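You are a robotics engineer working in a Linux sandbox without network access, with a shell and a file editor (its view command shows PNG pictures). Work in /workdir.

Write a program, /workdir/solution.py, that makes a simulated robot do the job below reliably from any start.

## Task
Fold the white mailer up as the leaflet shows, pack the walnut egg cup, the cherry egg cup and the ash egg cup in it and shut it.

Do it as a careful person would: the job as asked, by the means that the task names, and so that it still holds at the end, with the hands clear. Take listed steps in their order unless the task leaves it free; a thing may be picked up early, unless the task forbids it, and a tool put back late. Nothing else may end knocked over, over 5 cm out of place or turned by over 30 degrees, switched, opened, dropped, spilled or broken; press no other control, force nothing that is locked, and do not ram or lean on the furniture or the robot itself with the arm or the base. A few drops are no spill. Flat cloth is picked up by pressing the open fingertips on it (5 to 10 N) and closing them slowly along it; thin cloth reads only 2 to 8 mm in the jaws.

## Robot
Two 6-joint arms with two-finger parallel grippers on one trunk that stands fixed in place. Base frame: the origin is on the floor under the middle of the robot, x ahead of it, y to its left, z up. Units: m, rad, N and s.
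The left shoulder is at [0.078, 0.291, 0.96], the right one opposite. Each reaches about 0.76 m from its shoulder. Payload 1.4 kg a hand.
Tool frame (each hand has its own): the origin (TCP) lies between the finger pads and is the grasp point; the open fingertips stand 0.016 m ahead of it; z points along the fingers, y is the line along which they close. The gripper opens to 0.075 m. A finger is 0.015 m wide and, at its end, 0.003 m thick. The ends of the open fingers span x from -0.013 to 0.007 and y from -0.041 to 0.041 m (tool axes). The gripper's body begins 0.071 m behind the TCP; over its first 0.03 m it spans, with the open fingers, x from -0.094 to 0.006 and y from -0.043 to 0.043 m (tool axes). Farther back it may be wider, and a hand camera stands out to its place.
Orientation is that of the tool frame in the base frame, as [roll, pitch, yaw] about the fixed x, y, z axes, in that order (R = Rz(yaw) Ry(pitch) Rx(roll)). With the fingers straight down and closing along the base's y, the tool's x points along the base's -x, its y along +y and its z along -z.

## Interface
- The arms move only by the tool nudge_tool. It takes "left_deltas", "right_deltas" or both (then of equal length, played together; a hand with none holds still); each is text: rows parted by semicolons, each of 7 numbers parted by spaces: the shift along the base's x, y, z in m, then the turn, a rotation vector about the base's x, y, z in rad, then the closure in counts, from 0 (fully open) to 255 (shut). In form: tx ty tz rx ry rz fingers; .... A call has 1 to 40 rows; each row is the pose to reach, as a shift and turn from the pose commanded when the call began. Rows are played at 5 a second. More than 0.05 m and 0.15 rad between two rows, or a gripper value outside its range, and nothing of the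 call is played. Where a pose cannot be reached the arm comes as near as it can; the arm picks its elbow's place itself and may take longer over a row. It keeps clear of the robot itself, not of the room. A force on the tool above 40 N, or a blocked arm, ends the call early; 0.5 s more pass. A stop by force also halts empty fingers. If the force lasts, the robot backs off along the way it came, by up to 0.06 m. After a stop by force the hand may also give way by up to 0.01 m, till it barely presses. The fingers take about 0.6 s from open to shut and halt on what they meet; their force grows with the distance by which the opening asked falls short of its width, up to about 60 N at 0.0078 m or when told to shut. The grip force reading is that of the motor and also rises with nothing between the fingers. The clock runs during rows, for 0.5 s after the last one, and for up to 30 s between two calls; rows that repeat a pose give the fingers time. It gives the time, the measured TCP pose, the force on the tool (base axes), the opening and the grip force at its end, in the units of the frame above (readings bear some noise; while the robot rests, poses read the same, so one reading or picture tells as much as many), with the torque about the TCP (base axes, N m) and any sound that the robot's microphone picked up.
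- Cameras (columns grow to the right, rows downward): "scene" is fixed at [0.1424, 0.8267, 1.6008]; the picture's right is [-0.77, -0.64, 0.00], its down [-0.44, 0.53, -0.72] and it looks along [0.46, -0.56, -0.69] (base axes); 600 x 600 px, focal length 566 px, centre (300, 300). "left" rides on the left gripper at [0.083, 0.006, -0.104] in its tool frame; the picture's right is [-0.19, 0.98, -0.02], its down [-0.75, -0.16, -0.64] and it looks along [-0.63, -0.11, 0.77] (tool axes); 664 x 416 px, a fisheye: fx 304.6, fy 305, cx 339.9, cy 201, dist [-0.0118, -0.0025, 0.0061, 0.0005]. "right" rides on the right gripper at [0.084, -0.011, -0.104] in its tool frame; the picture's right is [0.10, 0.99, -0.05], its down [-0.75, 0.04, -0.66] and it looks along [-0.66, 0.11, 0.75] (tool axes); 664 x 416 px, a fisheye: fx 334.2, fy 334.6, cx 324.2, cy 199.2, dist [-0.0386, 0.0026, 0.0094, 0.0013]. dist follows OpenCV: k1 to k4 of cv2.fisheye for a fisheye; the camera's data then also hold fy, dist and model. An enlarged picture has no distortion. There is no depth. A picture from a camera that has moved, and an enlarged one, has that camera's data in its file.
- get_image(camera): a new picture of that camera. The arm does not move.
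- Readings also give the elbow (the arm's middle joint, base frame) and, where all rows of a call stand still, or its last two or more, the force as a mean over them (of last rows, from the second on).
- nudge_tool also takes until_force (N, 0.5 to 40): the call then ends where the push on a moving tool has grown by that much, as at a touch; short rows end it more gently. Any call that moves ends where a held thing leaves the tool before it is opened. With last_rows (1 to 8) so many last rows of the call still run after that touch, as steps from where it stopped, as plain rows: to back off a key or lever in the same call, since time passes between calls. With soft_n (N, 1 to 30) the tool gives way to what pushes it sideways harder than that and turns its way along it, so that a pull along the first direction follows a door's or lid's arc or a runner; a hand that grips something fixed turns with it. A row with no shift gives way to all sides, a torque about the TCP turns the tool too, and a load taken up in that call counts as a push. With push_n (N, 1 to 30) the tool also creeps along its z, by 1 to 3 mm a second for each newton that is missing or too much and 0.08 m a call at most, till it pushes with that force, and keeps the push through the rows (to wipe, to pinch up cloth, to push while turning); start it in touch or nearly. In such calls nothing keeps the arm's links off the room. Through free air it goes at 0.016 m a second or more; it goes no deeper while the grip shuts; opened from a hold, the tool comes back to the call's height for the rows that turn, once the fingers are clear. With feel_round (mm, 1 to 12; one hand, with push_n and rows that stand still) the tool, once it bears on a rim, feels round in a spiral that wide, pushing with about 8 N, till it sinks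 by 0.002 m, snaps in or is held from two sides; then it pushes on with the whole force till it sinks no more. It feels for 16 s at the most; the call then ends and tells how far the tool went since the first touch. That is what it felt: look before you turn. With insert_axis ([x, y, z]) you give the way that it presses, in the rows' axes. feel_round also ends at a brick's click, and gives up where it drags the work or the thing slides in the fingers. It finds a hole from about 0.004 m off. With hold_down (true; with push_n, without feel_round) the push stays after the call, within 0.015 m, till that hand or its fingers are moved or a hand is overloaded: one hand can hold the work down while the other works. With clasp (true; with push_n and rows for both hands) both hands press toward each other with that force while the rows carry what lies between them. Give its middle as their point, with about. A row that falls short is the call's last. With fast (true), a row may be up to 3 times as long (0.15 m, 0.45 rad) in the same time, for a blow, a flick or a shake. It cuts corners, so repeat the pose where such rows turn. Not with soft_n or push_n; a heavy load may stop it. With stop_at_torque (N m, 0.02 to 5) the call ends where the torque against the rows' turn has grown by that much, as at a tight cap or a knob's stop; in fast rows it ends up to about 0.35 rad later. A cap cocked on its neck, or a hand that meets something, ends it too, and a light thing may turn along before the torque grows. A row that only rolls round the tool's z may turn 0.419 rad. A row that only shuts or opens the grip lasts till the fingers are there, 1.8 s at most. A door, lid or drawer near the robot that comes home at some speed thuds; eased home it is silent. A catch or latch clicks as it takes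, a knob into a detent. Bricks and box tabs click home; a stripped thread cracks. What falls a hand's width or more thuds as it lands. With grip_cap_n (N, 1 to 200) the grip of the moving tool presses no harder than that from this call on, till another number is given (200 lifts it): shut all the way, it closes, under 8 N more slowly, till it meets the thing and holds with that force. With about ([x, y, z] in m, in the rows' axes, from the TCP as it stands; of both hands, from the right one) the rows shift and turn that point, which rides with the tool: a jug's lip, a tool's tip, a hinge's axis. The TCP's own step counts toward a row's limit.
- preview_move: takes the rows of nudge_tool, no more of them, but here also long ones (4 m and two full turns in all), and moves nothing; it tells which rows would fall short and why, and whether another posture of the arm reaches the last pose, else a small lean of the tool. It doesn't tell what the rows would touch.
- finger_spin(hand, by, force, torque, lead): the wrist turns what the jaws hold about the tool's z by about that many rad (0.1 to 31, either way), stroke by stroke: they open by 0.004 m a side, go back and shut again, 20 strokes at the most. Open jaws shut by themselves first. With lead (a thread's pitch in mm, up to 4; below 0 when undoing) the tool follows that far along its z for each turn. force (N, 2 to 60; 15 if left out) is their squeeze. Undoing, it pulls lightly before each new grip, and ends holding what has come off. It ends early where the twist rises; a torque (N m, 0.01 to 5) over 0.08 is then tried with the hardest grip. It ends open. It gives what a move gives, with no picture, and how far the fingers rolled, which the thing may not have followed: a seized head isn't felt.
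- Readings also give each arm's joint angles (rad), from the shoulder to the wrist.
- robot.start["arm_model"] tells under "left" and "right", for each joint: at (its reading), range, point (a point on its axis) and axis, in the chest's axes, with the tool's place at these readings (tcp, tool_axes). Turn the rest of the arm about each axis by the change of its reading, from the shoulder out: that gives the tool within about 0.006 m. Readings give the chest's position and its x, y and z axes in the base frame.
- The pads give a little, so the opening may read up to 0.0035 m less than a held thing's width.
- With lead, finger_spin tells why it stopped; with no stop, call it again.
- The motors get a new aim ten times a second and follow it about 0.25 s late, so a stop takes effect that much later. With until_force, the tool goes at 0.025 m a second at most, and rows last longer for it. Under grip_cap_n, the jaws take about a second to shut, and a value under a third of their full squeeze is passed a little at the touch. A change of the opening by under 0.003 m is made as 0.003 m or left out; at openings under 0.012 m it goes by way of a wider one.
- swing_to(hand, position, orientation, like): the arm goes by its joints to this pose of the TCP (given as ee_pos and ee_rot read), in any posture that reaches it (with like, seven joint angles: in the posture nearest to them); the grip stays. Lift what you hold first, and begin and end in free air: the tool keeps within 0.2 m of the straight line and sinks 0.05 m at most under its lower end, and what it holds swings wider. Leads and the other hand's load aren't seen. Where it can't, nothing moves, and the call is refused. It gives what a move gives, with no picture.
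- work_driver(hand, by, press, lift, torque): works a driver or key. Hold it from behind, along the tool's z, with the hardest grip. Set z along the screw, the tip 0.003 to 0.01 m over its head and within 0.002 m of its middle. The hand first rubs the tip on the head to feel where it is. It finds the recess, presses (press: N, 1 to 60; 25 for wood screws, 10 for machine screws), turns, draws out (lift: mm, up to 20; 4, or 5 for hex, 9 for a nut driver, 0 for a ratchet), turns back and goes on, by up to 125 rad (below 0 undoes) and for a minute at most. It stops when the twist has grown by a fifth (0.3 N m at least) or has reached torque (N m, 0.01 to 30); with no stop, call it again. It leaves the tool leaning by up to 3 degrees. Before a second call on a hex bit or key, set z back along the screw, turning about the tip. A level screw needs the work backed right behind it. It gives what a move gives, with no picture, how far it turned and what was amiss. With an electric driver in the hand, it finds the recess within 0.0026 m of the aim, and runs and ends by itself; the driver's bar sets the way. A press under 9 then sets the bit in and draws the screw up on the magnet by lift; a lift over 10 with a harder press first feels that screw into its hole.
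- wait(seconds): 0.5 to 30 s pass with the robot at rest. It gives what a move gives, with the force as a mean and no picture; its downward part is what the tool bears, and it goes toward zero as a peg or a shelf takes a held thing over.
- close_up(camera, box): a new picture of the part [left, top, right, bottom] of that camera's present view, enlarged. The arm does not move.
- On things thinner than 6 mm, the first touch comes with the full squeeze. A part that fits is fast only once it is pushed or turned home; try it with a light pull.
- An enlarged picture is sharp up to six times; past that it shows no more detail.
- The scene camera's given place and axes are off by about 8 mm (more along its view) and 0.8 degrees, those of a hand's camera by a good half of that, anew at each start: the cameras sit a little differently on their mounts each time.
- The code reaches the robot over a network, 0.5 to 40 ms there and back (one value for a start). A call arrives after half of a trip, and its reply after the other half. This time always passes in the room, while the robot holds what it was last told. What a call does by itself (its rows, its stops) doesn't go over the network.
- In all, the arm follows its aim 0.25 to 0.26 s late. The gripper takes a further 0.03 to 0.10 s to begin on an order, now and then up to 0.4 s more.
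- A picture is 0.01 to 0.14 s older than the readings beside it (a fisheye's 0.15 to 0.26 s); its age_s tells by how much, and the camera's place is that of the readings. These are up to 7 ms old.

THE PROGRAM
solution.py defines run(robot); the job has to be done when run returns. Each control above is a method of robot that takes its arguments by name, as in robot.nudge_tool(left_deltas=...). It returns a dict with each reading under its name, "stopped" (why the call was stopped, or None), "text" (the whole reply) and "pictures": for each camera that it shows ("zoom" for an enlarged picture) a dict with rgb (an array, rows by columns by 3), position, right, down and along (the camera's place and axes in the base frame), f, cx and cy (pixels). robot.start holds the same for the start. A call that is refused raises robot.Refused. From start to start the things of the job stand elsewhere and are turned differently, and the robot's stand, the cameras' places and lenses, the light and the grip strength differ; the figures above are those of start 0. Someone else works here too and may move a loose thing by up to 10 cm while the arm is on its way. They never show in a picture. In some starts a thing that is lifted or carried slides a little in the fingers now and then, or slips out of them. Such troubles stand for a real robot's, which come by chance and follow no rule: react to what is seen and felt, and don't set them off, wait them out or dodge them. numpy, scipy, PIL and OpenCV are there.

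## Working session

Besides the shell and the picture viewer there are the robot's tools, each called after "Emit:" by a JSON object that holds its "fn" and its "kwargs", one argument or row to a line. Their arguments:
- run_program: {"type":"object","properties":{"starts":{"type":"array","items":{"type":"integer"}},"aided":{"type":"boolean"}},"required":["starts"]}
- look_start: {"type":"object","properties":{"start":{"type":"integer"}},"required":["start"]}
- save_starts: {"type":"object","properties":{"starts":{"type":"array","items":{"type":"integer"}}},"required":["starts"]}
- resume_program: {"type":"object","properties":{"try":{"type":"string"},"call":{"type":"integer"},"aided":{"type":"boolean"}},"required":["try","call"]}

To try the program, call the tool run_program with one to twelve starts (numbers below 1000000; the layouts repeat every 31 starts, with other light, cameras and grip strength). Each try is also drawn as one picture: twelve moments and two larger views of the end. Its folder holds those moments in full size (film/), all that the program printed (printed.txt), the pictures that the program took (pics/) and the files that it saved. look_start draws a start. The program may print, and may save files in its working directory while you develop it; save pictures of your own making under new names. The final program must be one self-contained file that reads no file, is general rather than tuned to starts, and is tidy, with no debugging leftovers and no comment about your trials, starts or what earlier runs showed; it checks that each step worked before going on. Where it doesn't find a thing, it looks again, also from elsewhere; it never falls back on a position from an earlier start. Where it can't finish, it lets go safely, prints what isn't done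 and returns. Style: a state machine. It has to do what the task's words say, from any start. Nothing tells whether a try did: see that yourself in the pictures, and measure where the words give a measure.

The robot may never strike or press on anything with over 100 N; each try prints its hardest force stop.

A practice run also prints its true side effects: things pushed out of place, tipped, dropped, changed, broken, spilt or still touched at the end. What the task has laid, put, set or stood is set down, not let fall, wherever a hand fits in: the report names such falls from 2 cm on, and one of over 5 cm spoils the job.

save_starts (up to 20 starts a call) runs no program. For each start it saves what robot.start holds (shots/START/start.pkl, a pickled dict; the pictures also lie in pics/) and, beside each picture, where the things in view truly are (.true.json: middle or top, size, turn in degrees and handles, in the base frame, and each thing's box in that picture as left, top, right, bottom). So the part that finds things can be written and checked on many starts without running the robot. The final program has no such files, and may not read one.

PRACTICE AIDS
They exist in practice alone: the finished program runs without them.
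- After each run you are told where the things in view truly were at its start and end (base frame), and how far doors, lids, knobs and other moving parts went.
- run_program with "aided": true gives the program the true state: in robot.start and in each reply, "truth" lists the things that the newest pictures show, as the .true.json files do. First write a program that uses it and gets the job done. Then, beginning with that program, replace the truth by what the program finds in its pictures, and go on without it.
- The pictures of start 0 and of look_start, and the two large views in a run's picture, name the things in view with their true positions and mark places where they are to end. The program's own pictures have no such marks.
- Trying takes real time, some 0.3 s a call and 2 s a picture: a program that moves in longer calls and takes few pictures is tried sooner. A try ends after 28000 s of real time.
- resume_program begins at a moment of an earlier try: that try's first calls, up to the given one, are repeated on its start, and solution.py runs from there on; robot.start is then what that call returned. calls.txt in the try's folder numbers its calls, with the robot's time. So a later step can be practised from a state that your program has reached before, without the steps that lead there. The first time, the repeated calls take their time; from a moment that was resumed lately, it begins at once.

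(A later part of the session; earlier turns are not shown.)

View /workdir/tmp/m.png

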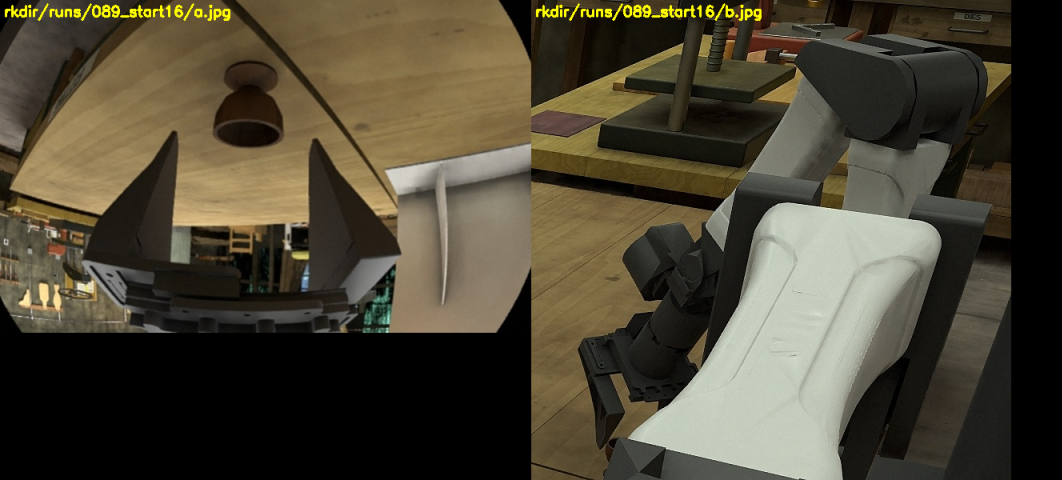

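```bash
cd /workdir && wc -l src/*.py && cat src/*.py > solution.py && cat src/69_porter.py
```

```text
    94 src/10_geom.py
   131 src/20_chain.py
   168 src/30_mailer.py
   289 src/40_view.py
   120 src/45_bench.py
   377 src/50_rig.py
   251 src/60_hands.py
   169 src/65_moves.py
   109 src/68_tasks.py
   256 src/69_porter.py
   416 src/70_job.py
     2 src/90_run.py
  2382 total
# ---------------------------------------------------------------- moving things about

class Porter(Tasks):
    """Brings the mailer to where a task has room, and finds and carries the cups."""
    DRAG_SPOTS = [(0, 20), (0, 85), (0, -72), (0, 170), (0, 248)] + mirrored([(103, 185), (176, 0), (118, 0), (112, 82), (112, -72)])

    def __init__(self, robot):
        super().__init__(robot)
        self.last_cup = self.taken_from = None

    def leeway(self, mailer, shifts=np.zeros(3)):
        """How far a mailer stays from the things on the table and from tipping over its edge."""
        points = place(mailer.placements(), EDGE_PANEL[::4], EDGE_POINT[::4]) + shifts[..., None, :]
        free = self.bench.clearance(points)
        for foot in self.cups:
            free = np.minimum(free, np.linalg.norm((points - foot)[..., :2], axis=-1) - 30)
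        return np.minimum(free.min(-1), self.bench.depth(points.mean(-2)) - 50)

    def best_place(self, frames, tasks):
        """The first of the frames in which all tasks have room, else the roomiest; and its margin."""
        mailer, best = self.mailer, (self.TIGHT, None)
        for frame in frames:
            self.mailer, margin = Mailer(frame, mailer.angles), 99
            if frame is mailer.frame or self.leeway(self.mailer) > 12:
                for task in tasks:
                    margin = min(margin, self.arrange(task).margin) if margin > best[0] else margin
                best = (margin, frame) if margin > best[0] else best
                if best[0] > 3:
                    break
        self.mailer = mailer
        return best

    def path(self, goal):
        """Frames in which the mailer passes the things on the table on its way to a goal."""
        start, frames, aside = self.mailer.frame, [], np.zeros(3)
        middle = apply(invert(start), place(self.mailer.placements(), EDGE_PANEL, EDGE_POINT).mean(0))
        shift, angle = apply(goal, middle) - apply(start, middle), np.degrees(difference(goal, start)[5])
        count = int(np.ceil(max(abs(angle) / 6, np.linalg.norm(shift) / 15, 1)))
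        shifts = level(np.mgrid[-160:161:8, -160:161:8].reshape(2, -1).T, 0)
        ends = [self.leeway(Mailer(frame, self.mailer.angles)) for frame in (start, goal)]
        for k in range(1, count):
            frame = shifted(about(apply(start, middle), turn(Z, angle * k / count)) @ start, shift * k / count)
            need = min(20, ends[0] + 5 * k, ends[1] + 5 * (count - k))
            lack = np.maximum(need - self.leeway(Mailer(frame, self.mailer.angles), shifts), 0)
            aside = shifts[np.argmin(8 * lack + np.linalg.norm(shifts - aside * (1 - 1 / (count - k + 1)), axis=1))]
            frames.append(shifted(frame, aside))
        return frames + [goal]

    def on_table(self, y, depth, yaw=0.0):
        """The frame that lies a depth behind the table's edge."""
        x = (depth - self.bench.depth(y * Y)) / self.bench.inward[0]
        return pose([x, y, self.mailer.frame[2, 3]], turn(Z, yaw))

    def make_room(self, frames, *tasks, enough=1):
        """Moves the mailer toward one of the frames until the tasks have room, or no hand can move it farther."""
        if self.best_place([self.mailer.frame], tasks)[0] > enough:
            return
        goal = self.best_place([self.mailer.frame, *frames], tasks)[1]
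        for _ in range(14):
            if goal is None:
                raise Trouble("there is no place for the next fold")
            if goal is self.mailer.frame:
                return
            if not self.is_at(goal):
                side = (self.drag if self.mailer.angles["front"] < 30 else self.carry)(self.path(goal))
                if side is None:
                    return
                self.inspect(side)
            if self.best_place([self.mailer.frame], tasks)[0] > (self.TIGHT if self.is_at(goal) else enough):
                return
            if self.is_at(goal):
                frames = [frame for frame in frames if frame is not goal]
                goal = self.best_place(frames, tasks)[1]
        raise Trouble("the mailer doesn't get to its place")

    def is_at(self, frame):
        return np.linalg.norm(difference(frame, self.mailer.frame) * [1, 1, 0, 0, 0, 150]) < 7

    def drag_plans(self, frames, sides):
        """Plans for one hand, or for two that press far apart, to slide the blank through the frames; or None."""
        plans = [[plan for spot in self.DRAG_SPOTS
                  for plan in self.plans(side, functools.partial(self.dragging, side, frames), [(spot, 15), (spot, 30), (spot, 42)])
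                  if plan.margin > 2] for side in sides]

        def apart(team):
            return np.linalg.norm(np.subtract(team[0].option[0], team[-1].option[0]))

        for team in sorted(itertools.product(*plans), key=apart, reverse=True):
            if len(team) == 1 or apart(team) > 220 and all(ball_gap(a, b) > 20 for a, b in zip(team[0].swept, team[1].swept)):
                return dict(zip(sides, team))
        return None

    def drag(self, frames):
        """Slides the flat blank through as many of the frames as the hands can; one alone can't turn it. Gives a hand used."""
        start = self.mailer.frame
        unturned = [pose(frame[:3, 3], start[:3, :3]) for frame in frames]
        for sides, count in itertools.product((SIDES, ["left"], ["right"]), (7, 5, 3, 2, 1)):
            way = [start] + (frames if sides is SIDES else unturned)[:count]
            plans = self.drag_plans(way, sides)
            if plans:
                break
        else:
            return None
        ways = {}
        for side, plan in plans.items():
            self.let_go(OTHER[side])
            if not ways and ball_gap(self.arms[OTHER[side]].balls(), np.vstack(plan.swept)) < 30:
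                self.park(OTHER[side])
            self.let_go(side)
            self.approach(side, plan.q, 0)
            ways[side] = [key.way for key in self.dragging(side, way, *plan.option)]
        self.holding = {side: (None, 0, 60) for side in sides}
        self.play({side: self.arms[side].rows(ways[side][:4]) for side in sides})
        self.play({side: self.arms[side].rows(ways[side][4:], 2) for side in sides})
        self.rests_at(way[-1], 15, 6)
        self.play({side: self.arms[side].rows([Way(self.arms[side].tool())], 4) for side in sides})
        for side in sides:
            self.let_go(side)
        return sides[-1]

    def carry(self, frames):
        """A hand carries the mailer by its front wall through as many of the frames as it can; gives that hand."""
        for share, side in itertools.product((1, 0.6, 0.3), SIDES[::-1]):
            way = frames[:int(np.ceil(share * len(frames)))]
            task = self.carry_task(side, way)
            if self.arrange(task).margin > 0:
                keys = self.prepare(task, 36)
                self.follow(side, keys[:-1])
                self.rests_at(way[-1], 6, 3)
                return side
        return None

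    def search_cups(self):
        """Looks over the table, first where a cup was last seen, until all three are accounted for."""
        likely = self.mailer.frame[1, 3] - 330 if self.last_cup is None else self.last_cup[1]
        cells = np.array([self.on_table(y, depth)[:3, 3] for y in range(-700, 600, 40) for depth in range(20, 400, 40)])
        unseen = np.exp(-np.abs(cells[:, 1] - likely) / 200 - self.bench.depth(cells) / 400) * (self.bench.clearance(cells) > 10)
        neighbours = np.linalg.norm(cells[:, None] - cells, axis=2) < 130

        def shown(view):
            rims = cells[:, None] + [[x, y, CUP_HEIGHT] for x in (-20, 20) for y in (-20, 20)]
            return view.shows(rims).all(1) & (unit(view.camera[:3, 3] - cells)[:, 2] > 0.7)

        for _ in range(12):
            if len(self.cups + self.packed) == 3:
                return
            target = cells[np.argmax(neighbours @ unseen)]
            side = "left" if target[1] > 200 else "right"
            try:
                self.vantage(side, target, lambda view, q: unseen @ shown(view), (260, 360))
            except Trouble:
                unseen *= np.linalg.norm(cells - target, axis=1) > 100
                continue
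            view = self.view(side)
            unseen *= np.where(shown(view), 0.08, 1)
            for foot in self.cups_near(view, target, 300):
                self.note_cup(foot)
        raise Trouble("not all egg cups were found")

    def note_cup(self, foot):
        if len(self.cups + self.packed) < 3 and ball_gap(CUP_BALLS + [*foot, 0], self.cup_balls()) > -14:
            if self.mailer.holds(foot):
                self.packed.append(apply(invert(self.mailer.frame), foot))
            else:
                self.cups.append(foot)

    def cups_near(self, view, point, reach):
        found = find_cups([view], self.bench, point - reach - 30, point + reach + 30)
        return [foot for clearness, foot in found if clearness > 0.53 and np.linalg.norm((foot - point)[:2]) < reach]

    def cup_plans(self, side, foot, spots):
        """The roomiest way to take up a cup and set it on one of the spots, the hand leaning the same at both."""
        best, rolls = Team(-99, None, None), sorted(range(0, 360, 15), key=lambda roll: abs(roll - 180))
        gap = OPEN if self.mailer.gap(CUP_BALLS + [*foot, 0]) > 15 else 54
        for lean in (12, 24, 36, 0):
            for take in self.plans(side, self.gripping, [(foot, roll, lean, gap) for roll in rolls]):
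                for put in self.plans(side, self.gripping, [(spot, roll, lean, 56) for spot in spots for roll in rolls]):
                    best = max(best, Team(min(take.margin, put.margin), take, put), key=lambda team: team.margin)
            if best.margin > 5:
                break
        return best

    def choose_cup(self, rank):
        """Takes the cup of the lowest rank off the list of those that stand about."""
        self.last_cup, *self.cups = sorted(self.cups, key=rank)
        return self.last_cup

    def move_cup(self, foot, spots, lift):
        """Carries a cup, lifted by so much, to one of the spots and sees that it stands there."""
        for side in SIDES[::-1]:
            margin, take, put = self.cup_plans(side, foot, spots)
            if margin > self.TIGHT:
                break
        else:
            raise Trouble("an egg cup is out of reach")
        arm, spot = self.arms[side], put.option[0]
        self.park(OTHER[side])
        self.let_go(side)
        self.overlook(side, *take.option)
        keys = self.gripping(self.sight_cup(side, foot), *take.option[1:])
        self.follow(side, keys[:1])
        self.settle(side)
        self.holding[side], self.taken_from = (None, OPEN, 60), (take.q, keys[-1].way.pose)
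        self.follow(side, keys)
        self.move(side, Way(keys[-1].way.pose))
        self.check_grip(side)
        self.move(side, Way(shifted(keys[-1].way.pose, lift * Z)))
        self.check_grip(side)
        tool = self.gripping(*put.option)[-1].way.pose
        self.travel(side, arm.chain.inverse(shifted(tool, lift * Z), put.q)[0], 0)
        self.settle(side)
        if self.mailer.holds(spot):
            frame = self.mailer.frame
            self.approach(side, arm.aim, 0)
            tool, spot = self.mailer.frame @ invert(frame) @ tool, apply(self.mailer.frame @ invert(frame), spot)
        self.check_grip(side)
        self.set_down(side, tool)
        self.note_cup((spot + self.sight_cup(side, spot)) / 2)

    def overlook(self, side, foot, roll, lean, gap):
        """Takes a hand over a cup, as upright as it can be, since a steep view tells a place best."""
        options = [(foot, roll, steep, gap) for steep in (-10, 0, lean / 2, lean)]
        for plan in self.plans(side, lambda *option: self.gripping(*option)[:1], options):
            self.travel(side, plan.q, OPEN)
            self.settle(side)

    def sight_cup(self, side, foot):
        self.last_cup = foot
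        for seen in self.cups_near(self.view(side), foot, 20):
            return seen
        raise Trouble("an egg cup isn't where it should be")

    def check_grip(self, side):
        arm = self.arms[side]
        arm.laden = 28 < arm.opening < 50
        if not arm.laden:
            raise Trouble("no egg cup is in the jaws")

    def set_down(self, side, tool):
        """Where the cup's foot catches on another cup, it is lowered a little farther from that."""
        arm = self.arms[side]
        for _ in range(3):
            self.move(side, Way(shifted(tool, 28 * Z), pace=10))
            away = min((apply(tool, PAD) - self.cup_balls()[:, :3]) * [1, 1, 0], key=np.linalg.norm, default=99 * X)
            if (arm.tool() - arm.aimed())[2, 3] < 8 or np.linalg.norm(away) > 65:
                break
            tool = shifted(tool, 6 * unit(away))
            self.move(side, Way(shifted(tool, 55 * Z)))
        self.move(side, Way(shifted(tool, 15 * Z), pace=10), Way(tool, pace=5), Way(tool, force=-3 * Z))
        tool, gap = arm.tool(), arm.opening + 14
        self.move(side, Way(tool), Way(tool, gap), Way(tool, gap), Way(tool @ pose(-20 * Z), gap), Way(shifted(tool, 70 * Z), gap),
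                  Way(shifted(tool, 70 * Z), OPEN))
        arm.laden = False
        del self.holding[side]
```

```bash
cd /workdir && cat src/70_job.py src/90_run.py
```

```text
# ---------------------------------------------------------------- the job

class Job(Porter):
    """A state machine: each state looks whether its step is done, else works at it once; it gives the next state."""
    STEPS = {"find_mailer": 3, "survey": 4, "clear_cups": 10, "fold_front": 8, "fold_back": 6, "fold_ears": 12,
             "fold_walls": 12, "fold_wings": 18, "fold_tuck": 10, "pack": 18, "shut": 7, "check_lid": 7, "leave": 3}
    CUP_SPOTS = np.array([(-45, -6, CARD), (0, 22, CARD), (45, -6, CARD)])

    def __init__(self, robot):
        super().__init__(robot)
        self.calibrated, self.tries = set(), Counter()

    def work(self, state="find_mailer"):
        troubled = False
        while state != "done":
            self.tries[state] += 1
            if self.tries[state] > self.STEPS[state]:
                return self.give_up(state)
            try:
                if troubled:
                    self.recover()
                state, troubled = getattr(self, state)(), False
            except Exception as trouble:
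                print(f"{state}: {trouble}")
                troubled = True
        print("The mailer is folded, packed and shut.")

    def free_hands(self, look=False):
        for side in list(self.holding)[::-1]:
            arm = self.arms[side]
            if arm.laden and arm.opening > 20:
                self.travel(side, self.taken_from[0], 0)
                self.set_down(side, self.taken_from[1])
            arm.laden = False
            self.let_go(side)
        if look:
            self.locate("scene")
        for side in SIDES * 2:
            with contextlib.suppress(Trouble):
                self.park(side)

    def recover(self):
        self.doubt.update(dict.fromkeys(set().union(*self.rivals), 25))
        if self.bench:
            self.free_hands(look=not self.caution)
        if not self.caution:
            self.inspect("right")
            self.search_cups()

    def give_up(self, state):
            if self.bench:
                self.free_hands()
        steps = list(self.STEPS)
        print("Not done:", ", ".join(step.replace("_", " ") for step in steps[steps.index(state):]))

    def work_frames(self):
        """Places between the arms, with the lid pointing away from the robot or a little to its left."""
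        return [self.on_table(y, depth + more, yaw) for yaw, more in ((-90, 0), (-62, 25))
                for y in (40, 80, 0, 115, -40) for depth in (100, 84, 120)]

    def lid_frames(self):
        """The same places, first those that suit packing and shutting."""
        return sorted(self.work_frames(), key=lambda frame: (-round(Mailer(frame).yaw()), abs(frame[1, 3] + 10)))

    def begin(self, task, gap=0, reach=48):
        self.make_room(self.work_frames(), task)
        return self.prepare(task, gap, reach)

    def find_mailer(self):
        self.belief = Belief()
        view = self.view("scene")
        self.mailer, self.album = Mailer(find_blank(view, range(680, 820, 30))[1]), []
        self.belief.put(self.mailer.frame)
        fit = self.fit("scene", view)
        self.bench = Bench([view], self.mailer.frame)
        self.free_hands()
        return "survey" if fit else "find_mailer"

    def survey(self):
        for side in SIDES:
            if side not in self.calibrated:
                self.calibrate(side)
                self.calibrated.add(side)
        self.free_hands()
        self.look("scene")
        for view, camera in self.album:
            view.camera = self.mailer.frame @ camera
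        self.bench, self.caution = Bench([view for view, _ in self.album], self.mailer.frame), 0
        self.search_cups()
        return "clear_cups"

    def calibrate_mount(self, side):
        """Finds the hand camera's true place from its own fingertips, seen against the blank."""
        arm = self.arms[side]
        tips = np.array([[6, s * (OPEN / 2 + 0.8), 16] for s in (-1, 1)])

        def worth(view, q):
            eye = view.camera[:3, 3]
            around = view.project(apply(arm.chain.forward(q)[0], tips))[:, None] + np.mgrid[-50:51:20, -50:51:20].reshape(2, -1).T
            return np.isfinite(cast(self.mailer.placements(), eye, view.rays(around.reshape(-1, 2))).min(0)).mean() \
                - 0.01 * np.linalg.norm(q - arm.q)

        for _ in range(4):
            self.vantage(side, apply(self.mailer.frame, 20 * Y), worth, (230, 330), 50)
            view = self.view(side)
            pixels = [find_fingertip(view, p) for p in apply(arm.tool(), tips)]
            if all(p is not None for p in pixels):
                fit = least_squares(lambda d: (view.project(apply(arm.tool(), tips - d)) - pixels).ravel(), np.zeros(3))
                if np.abs(fit.fun).max() < 2.5 and np.linalg.norm(fit.x) < 32:
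                    arm.mount = shifted(arm.mount, fit.x)
                    view.camera = arm.tool() @ arm.mount
                    return view
        raise Trouble(f"the {side} camera doesn't show the fingertips")

    def calibrate(self, side):
        arm = self.arms[side]
        self.park(OTHER[side])
        good = bool(self.fit(side, self.calibrate_mount(side)))

        def worth(view, q):
            spread = self.belief.expect(side, arm.chain.sensitivity(q), arm.chain.forward(q)[0][:3, 3])[1]
            return np.linalg.slogdet(spread)[1] + min(len(Outline(view, self.mailer).index), 330) / 15

        for _ in range(9):
            self.vantage(side, apply(self.mailer.frame, 20 * Y), worth, (200, 350))
            good += bool(self.look(side))
            if good == 5:
                return
        raise Trouble(f"the {side} camera doesn't show the mailer")

    def clear_cups(self):
        """Sets the cups aside, where the hands won't meet them while they fold."""
        if not any(-335 < foot[1] < 480 for foot in self.cups):
            return "fold_front"
        foot = self.choose_cup(lambda foot: (foot[1] <= -335, foot[1]))
        spots = [self.on_table(y, depth)[:3, 3] for y in (-400, -485, 540) for depth in (70, 155, 240)]
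        spots = [spot for spot in spots
                 if self.bench.clearance(spot) > 70 and all(np.linalg.norm(spot - other) > 78 for other in self.cups)]
        self.move_cup(foot, sorted(spots, key=lambda spot: np.linalg.norm(spot - foot)), 20)
        return "clear_cups"

    def fold_front(self):
        angle, side = self.mailer.angles["front"], "right"
        if angle > 84 - max(self.tries["fold_front"] - 4, 0):
            return "fold_back"
        yaw = np.degrees(np.arctan2(-self.bench.inward[0], self.bench.inward[1]))
        frames = [self.on_table(y, depth, yaw) for y in range(-100, 400, 15) for depth in (88, 80, 96)]
        frames.sort(key=lambda frame: abs(frame[1, 3] - self.mailer.frame[1, 3]) / 20
                    - min(self.leeway(Mailer(frame)), 35) + abs(self.bench.depth(frame[:3, 3]) - 88))
        tasks = [self.fork_task(side)] * int(angle < 30) + [self.front_task(side)]
        self.make_room(frames[:30], *tasks)
        keys = self.prepare(tasks[0])
        if angle < 30:
            self.intend({"front": 56}, 24)
            self.follow(side, keys)
        else:
            self.intend({"front": 86}, 12)
            self.expect({f"{end} front ear": -15 for end in SIDES}, 10)
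            self.follow(side, keys)
            self.move(side, keys[-1].way._replace(force=-8 * Z))
            self.wait(20)
            self.follow(side, keys[:3:-1])
        self.inspect(side)
        return "fold_front"

    def fold_back(self):
        side = "right"
        if self.mailer.angles["back"] > 70 - 2 * self.tries["fold_back"]:
            return "fold_ears"
        tasks = self.back_tasks(side)
        frames = [self.on_table(y, depth, yaw) for yaw in (-110, -100, -120) for depth in (55, 75, 35)
                  for y in sorted(range(10, 260, 40), key=lambda y: abs(y - self.mailer.frame[1, 3]))]
        self.make_room(frames, *tasks)
        keys = self.prepare(tasks[0], 36, 60)
        if tasks[0].roll:
            self.lift_wing(side, keys, *tasks)
        else:
            self.follow(side, keys[:7])
        self.check_pinch(side)
        self.expect({"back": 77}, 25)
        self.expect({"lid": -20, side + " wing": -5}, 9)
        self.follow(side, keys[7:12])
        self.wait(15)
        self.follow(side, keys[12:13])
        self.inspect(side)
        return "fold_back"

    def lift_wing(self, side, keys, taking, swinging):
        """The other hand rolls the blank so that the jaws can take the wing, and then holds the blank down."""
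        helper = OTHER[side]
        press = self.later_hold(swinging)
        held = self.arms[helper].aimed()
        self.move(helper, self.rolling(helper, held, taking.roll))
        try:
            self.follow(side, keys[:6])
        finally:
            self.play({helper: self.arms[helper].rows([Way(held)]), side: self.arms[side].rows([keys[6].way])})
        self.intend({"back": 12, "lid": 4, side + " wing": 14}, 5)
        self.hold(helper, swinging.brace, press)

    def fold_ears(self):
        for side, wall in itertools.product(SIDES, ("front", "back")):
            name = f"{side} {wall} ear"
            if self.mailer.angles[name] < 80:
                keys = self.begin(self.ear_task(side, wall), 0, 70)
                self.intend({name: 90}, 36)
                self.follow(side, keys)
                self.wait(10)
                self.follow(side, keys[:3:-1])
                self.inspect(side, "back")
                return "fold_ears"
        return "fold_walls"

    def fold_walls(self):
        if len(self.seated) == 2:
            return "fold_wings"
        side = "left" if "right" in self.seated else "right"
        outer, top, inner = (self.mailer.angles[name] for name in side_wall(side))
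        if outer > 78 and top + inner > 160:
            self.tries[side + " wall"] += 1
            (self.press_wall if self.tries[side + " wall"] % 2 else self.pinch_wall)(side)
        elif self.seated or 85 < self.mailer.angles["front"] < 95:
            self.wipe_wall(side)
        else:
            self.set_front(OTHER[side])
            return "fold_walls"
        if self.heard.count("click") >= 2:
            self.seated.add(side)
            self.expect(self.locked(), LOCKED)
            self.rivals = []
        self.inspect(side, "front", "back")
        return "fold_walls"

    def set_front(self, side):
        keys = self.begin(self.upright_task(side, 92), 36)
        self.intend({"front": 88}, 6)
        self.follow(side, keys)
        self.wait(10)
        self.inspect(side)

    def wipe_wall(self, side):
        task, helper = self.wall_task(side, not self.seated), OTHER[side]
        keys = self.begin(task, 24, 80)
        self.heard, self.tries[side + " wall"] = "", 0
        self.intend_wall(side)
        if task.roll:
            held, push = self.arms[helper].aimed(), self.arms[helper].push
            self.follow(side, keys[:2])
            self.move(helper, self.rolling(helper, held, task.roll))
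            self.follow(side, keys[2:4])
            self.move(helper, Way(held), Way(held, force=push))
        self.follow(side, keys[4 if task.roll else 0:])
        self.rock_wall(side)

    def intend_wall(self, side):
        """The next motion should leave a side wall doubled, but it may spring open."""
        self.rivals = [{}, side_wall(side, 51, 45, 55)]
        self.intend(side_wall(side), 12)
        self.doubt[side + " top"] = 1

    def pinch_wall(self, side):
        keys = self.begin(self.straddle_task(side), 24, 80)
        self.intend_wall(side)
        self.follow(side, keys)
        self.rock_wall(side)

    def rock_wall(self, side):
        """The jaws close gently on the doubled wall and rock it inward, which leads the tabs into their slots."""
        tool = self.arms[side].tool()
        for gap in (12, 8.5):
            self.move(side, *[Way(tool, gap)] * 4)
        self.move(side, *[Way(tool)] * 4, grip_cap_n=5)
        self.park(OTHER[side])
        tool = self.arms[side].tool()
        for tilt in (4, 8, 12, 0, 12, 0):
            rocked = about(apply(tool, TIP), turn(self.mailer.frame[:3, 1], -SIGN[side] * tilt))
            self.move(side, Way(rocked @ tool, force=-4 * Z))
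        self.belief.loosen(8, 2)

    def press_wall(self, side):
        keys = self.begin(self.seat_task(side), 0, 10)
        self.intend_wall(side)
        self.follow(side, keys + keys[1::-1])

    def fold_wings(self):
        for side in SIDES:
            name = side + " wing"
            if self.mailer.angles[name] < 42:
                self.twist(side, self.begin(self.wing_task(side), 32), name)
            elif self.mailer.angles[name] < 86:
                self.tries[name] += 1
                keys = self.begin(self.squeeze_task(side, min(154 + 6 * self.tries[name], 166)), 0, 50)
                self.intend({name: 92}, 14)
                self.follow(side, keys[:6])
                self.wait(10)
                self.follow(side, keys[6:-1])
                self.inspect(side, "lid")
            else:
                continue
            return "fold_wings"
        return "fold_tuck"

    def twist(self, side, keys, name):
        self.intend({"lid": keys[-1].mailer.angles["lid"]}, 12)
        self.intend({name: 61}, 22)
        self.follow(side, keys[:-2])
        self.wait(5)
        self.check_pinch(side)
        self.follow(side, keys[-2:-1])
        self.doubt.update({name: 3, "lid": 7})
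        self.rivals = []
        self.inspect(side, "lid")

    def fold_tuck(self):
        """Also bends the lid back, as the hand that shuts it needs."""
        if self.mailer.angles["tuck"] > 50 and self.mailer.angles["lid"] < min(self.tries["fold_tuck"], 6) - 20:
            self.packed = []  # Cups that are inside already may have slid, so they are looked for anew.
            return "pack"
        self.twist("right", self.begin(self.tuck_task("right"), 32), "tuck")
        return "fold_tuck"

    def pack(self):
        if not self.packed:
            self.make_room(self.lid_frames(), self.shut_task("left"))
        self.search_cups()
        if not self.cups:
            self.inspect("right", "lid", "left wing", "right wing")
            return "shut" if min(self.mailer.angles[side + " wing"] for side in SIDES) > 83 else "fold_wings"
        foot = self.choose_cup(lambda foot: -foot[1])
        spot, crowded = self.cup_spot()
        if self.mailer.holds(foot, 20):
            if crowded or self.cup_plans("right", foot, [apply(self.mailer.frame, spot)]).margin < 2:
                self.packed.append(apply(invert(self.mailer.frame), foot))
                return "pack"
        else:
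            self.make_room(self.lid_frames(), self.cup_task("left" if foot[1] > 200 else "right", spot), enough=self.TIGHT)
        self.move_cup(foot, [apply(self.mailer.frame, spot)], 72)
        return "pack"

    def cup_spot(self):
        """The next free spot in the mailer, shifted away from the cups that stand there; and whether they crowd it."""
        others = self.packed + [apply(invert(self.mailer.frame), foot) for foot in self.cups]
        spot = max(self.CUP_SPOTS, key=lambda spot: min([30] + [np.linalg.norm(spot - other) for other in others]))
        for other in others * 3:
            away = (spot - other) * [1, 1, 0]
            spot = np.clip(spot + unit(away) * max(50 - np.linalg.norm(away), 0), (-50, -9, 0), (50, 27, CARD))
        return spot, any(np.linalg.norm(spot - other) < 46 for other in others)

    def shut(self):
        side, tuck = "left", self.mailer.angles["tuck"]
        if self.mailer.angles["lid"] > 70:
            return "check_lid"
        if self.mailer.angles["lid"] > -10:
            return "fold_tuck"
        self.make_room(self.lid_frames(), self.shut_task(side))
        arm, keys = self.arms[side], self.prepare(self.shut_task(side), OPEN, 100)
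        for part in (keys[:9], keys[9:12], keys[12:14]):
            self.intend({"lid": 0.6 * part[-1].mailer.angles["lid"] - 24, "tuck": tuck + 5}, 10)
            self.follow(side, part, grip_cap_n=8)
            if arm.astray() > 15 or arm.opening > arm.gap + 6:
                print("shut: the lid doesn't follow the jaws")
                self.follow(side, self.releasing(side, self.holding[side][0][0]))
                self.free_hands()
                self.inspect(side, "lid", "tuck")
                return "fold_tuck"
            self.park(OTHER[side])
        self.expect({"lid": 40}, 25)
        self.press_lid(side, keys[14:])
        return "check_lid"

    def press_lid(self, side, keys):
        self.follow(side, keys)
        self.wait(15)
        tool, gap = self.arms[side].tool(), self.arms[side].gap
        self.move(side, Way(tool, gap), Way(shifted(tool, 70 * Z), gap))

    def check_lid(self):
        side, shut = "left", dict.fromkeys(moving("lid"), 90)
        if not any(self.looks_shut(side, shut) for _ in range(2)):
            self.rivals = [shut]
            self.expect(shut | {"tuck": 65}, 10)
            self.expect({"lid": 15}, 28)
            self.inspect(side)
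            return "shut"
        if self.mailer.angles["lid"] > 89 - 2 * self.tries["check_lid"]:
            return "leave"
        self.press_lid(side, self.begin(self.lid_task(side)))
        return "check_lid"

    def looks_shut(self, side, shut):
        """Whether a shut box fits a view from above, with plain card where the cups would show."""
        top = level(np.mgrid[-70:71:7, -42:43:7].reshape(2, -1).T, WALL)

        def worth(view, q):
            rise = unit(apply(invert(self.mailer.frame), view.camera[:3, 3]) - top.mean(0))
            return 2 * view.shows(apply(self.mailer.frame, top * [1.4, 1.5, 1])).mean() - abs(rise[2] - 0.8) - 0.2 * rise[1]

        self.vantage(side, apply(self.mailer.frame, top.mean(0)), worth, (250, 350))
        mailer, view, self.rivals = self.mailer, self.view(side), []
        self.expect(shut, LOCKED)
        self.doubt["lid"] = 5
        if self.fit(side, view, TOUCHED):
            points = apply(self.mailer.frame, top)
            dark, pale = np.percentile(view.sample(view.pale, view.project(points))[view.shows(points)], [4, 85])
            if dark > 0.6 * pale and self.mailer.angles["lid"] > 70:
                return True
        self.mailer = self.mailer.folded(mailer.angles)
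        return False

    def leave(self):
        for side in SIDES:
            self.park(side)
        return "done"


def run(robot):
    Job(robot).work()
```

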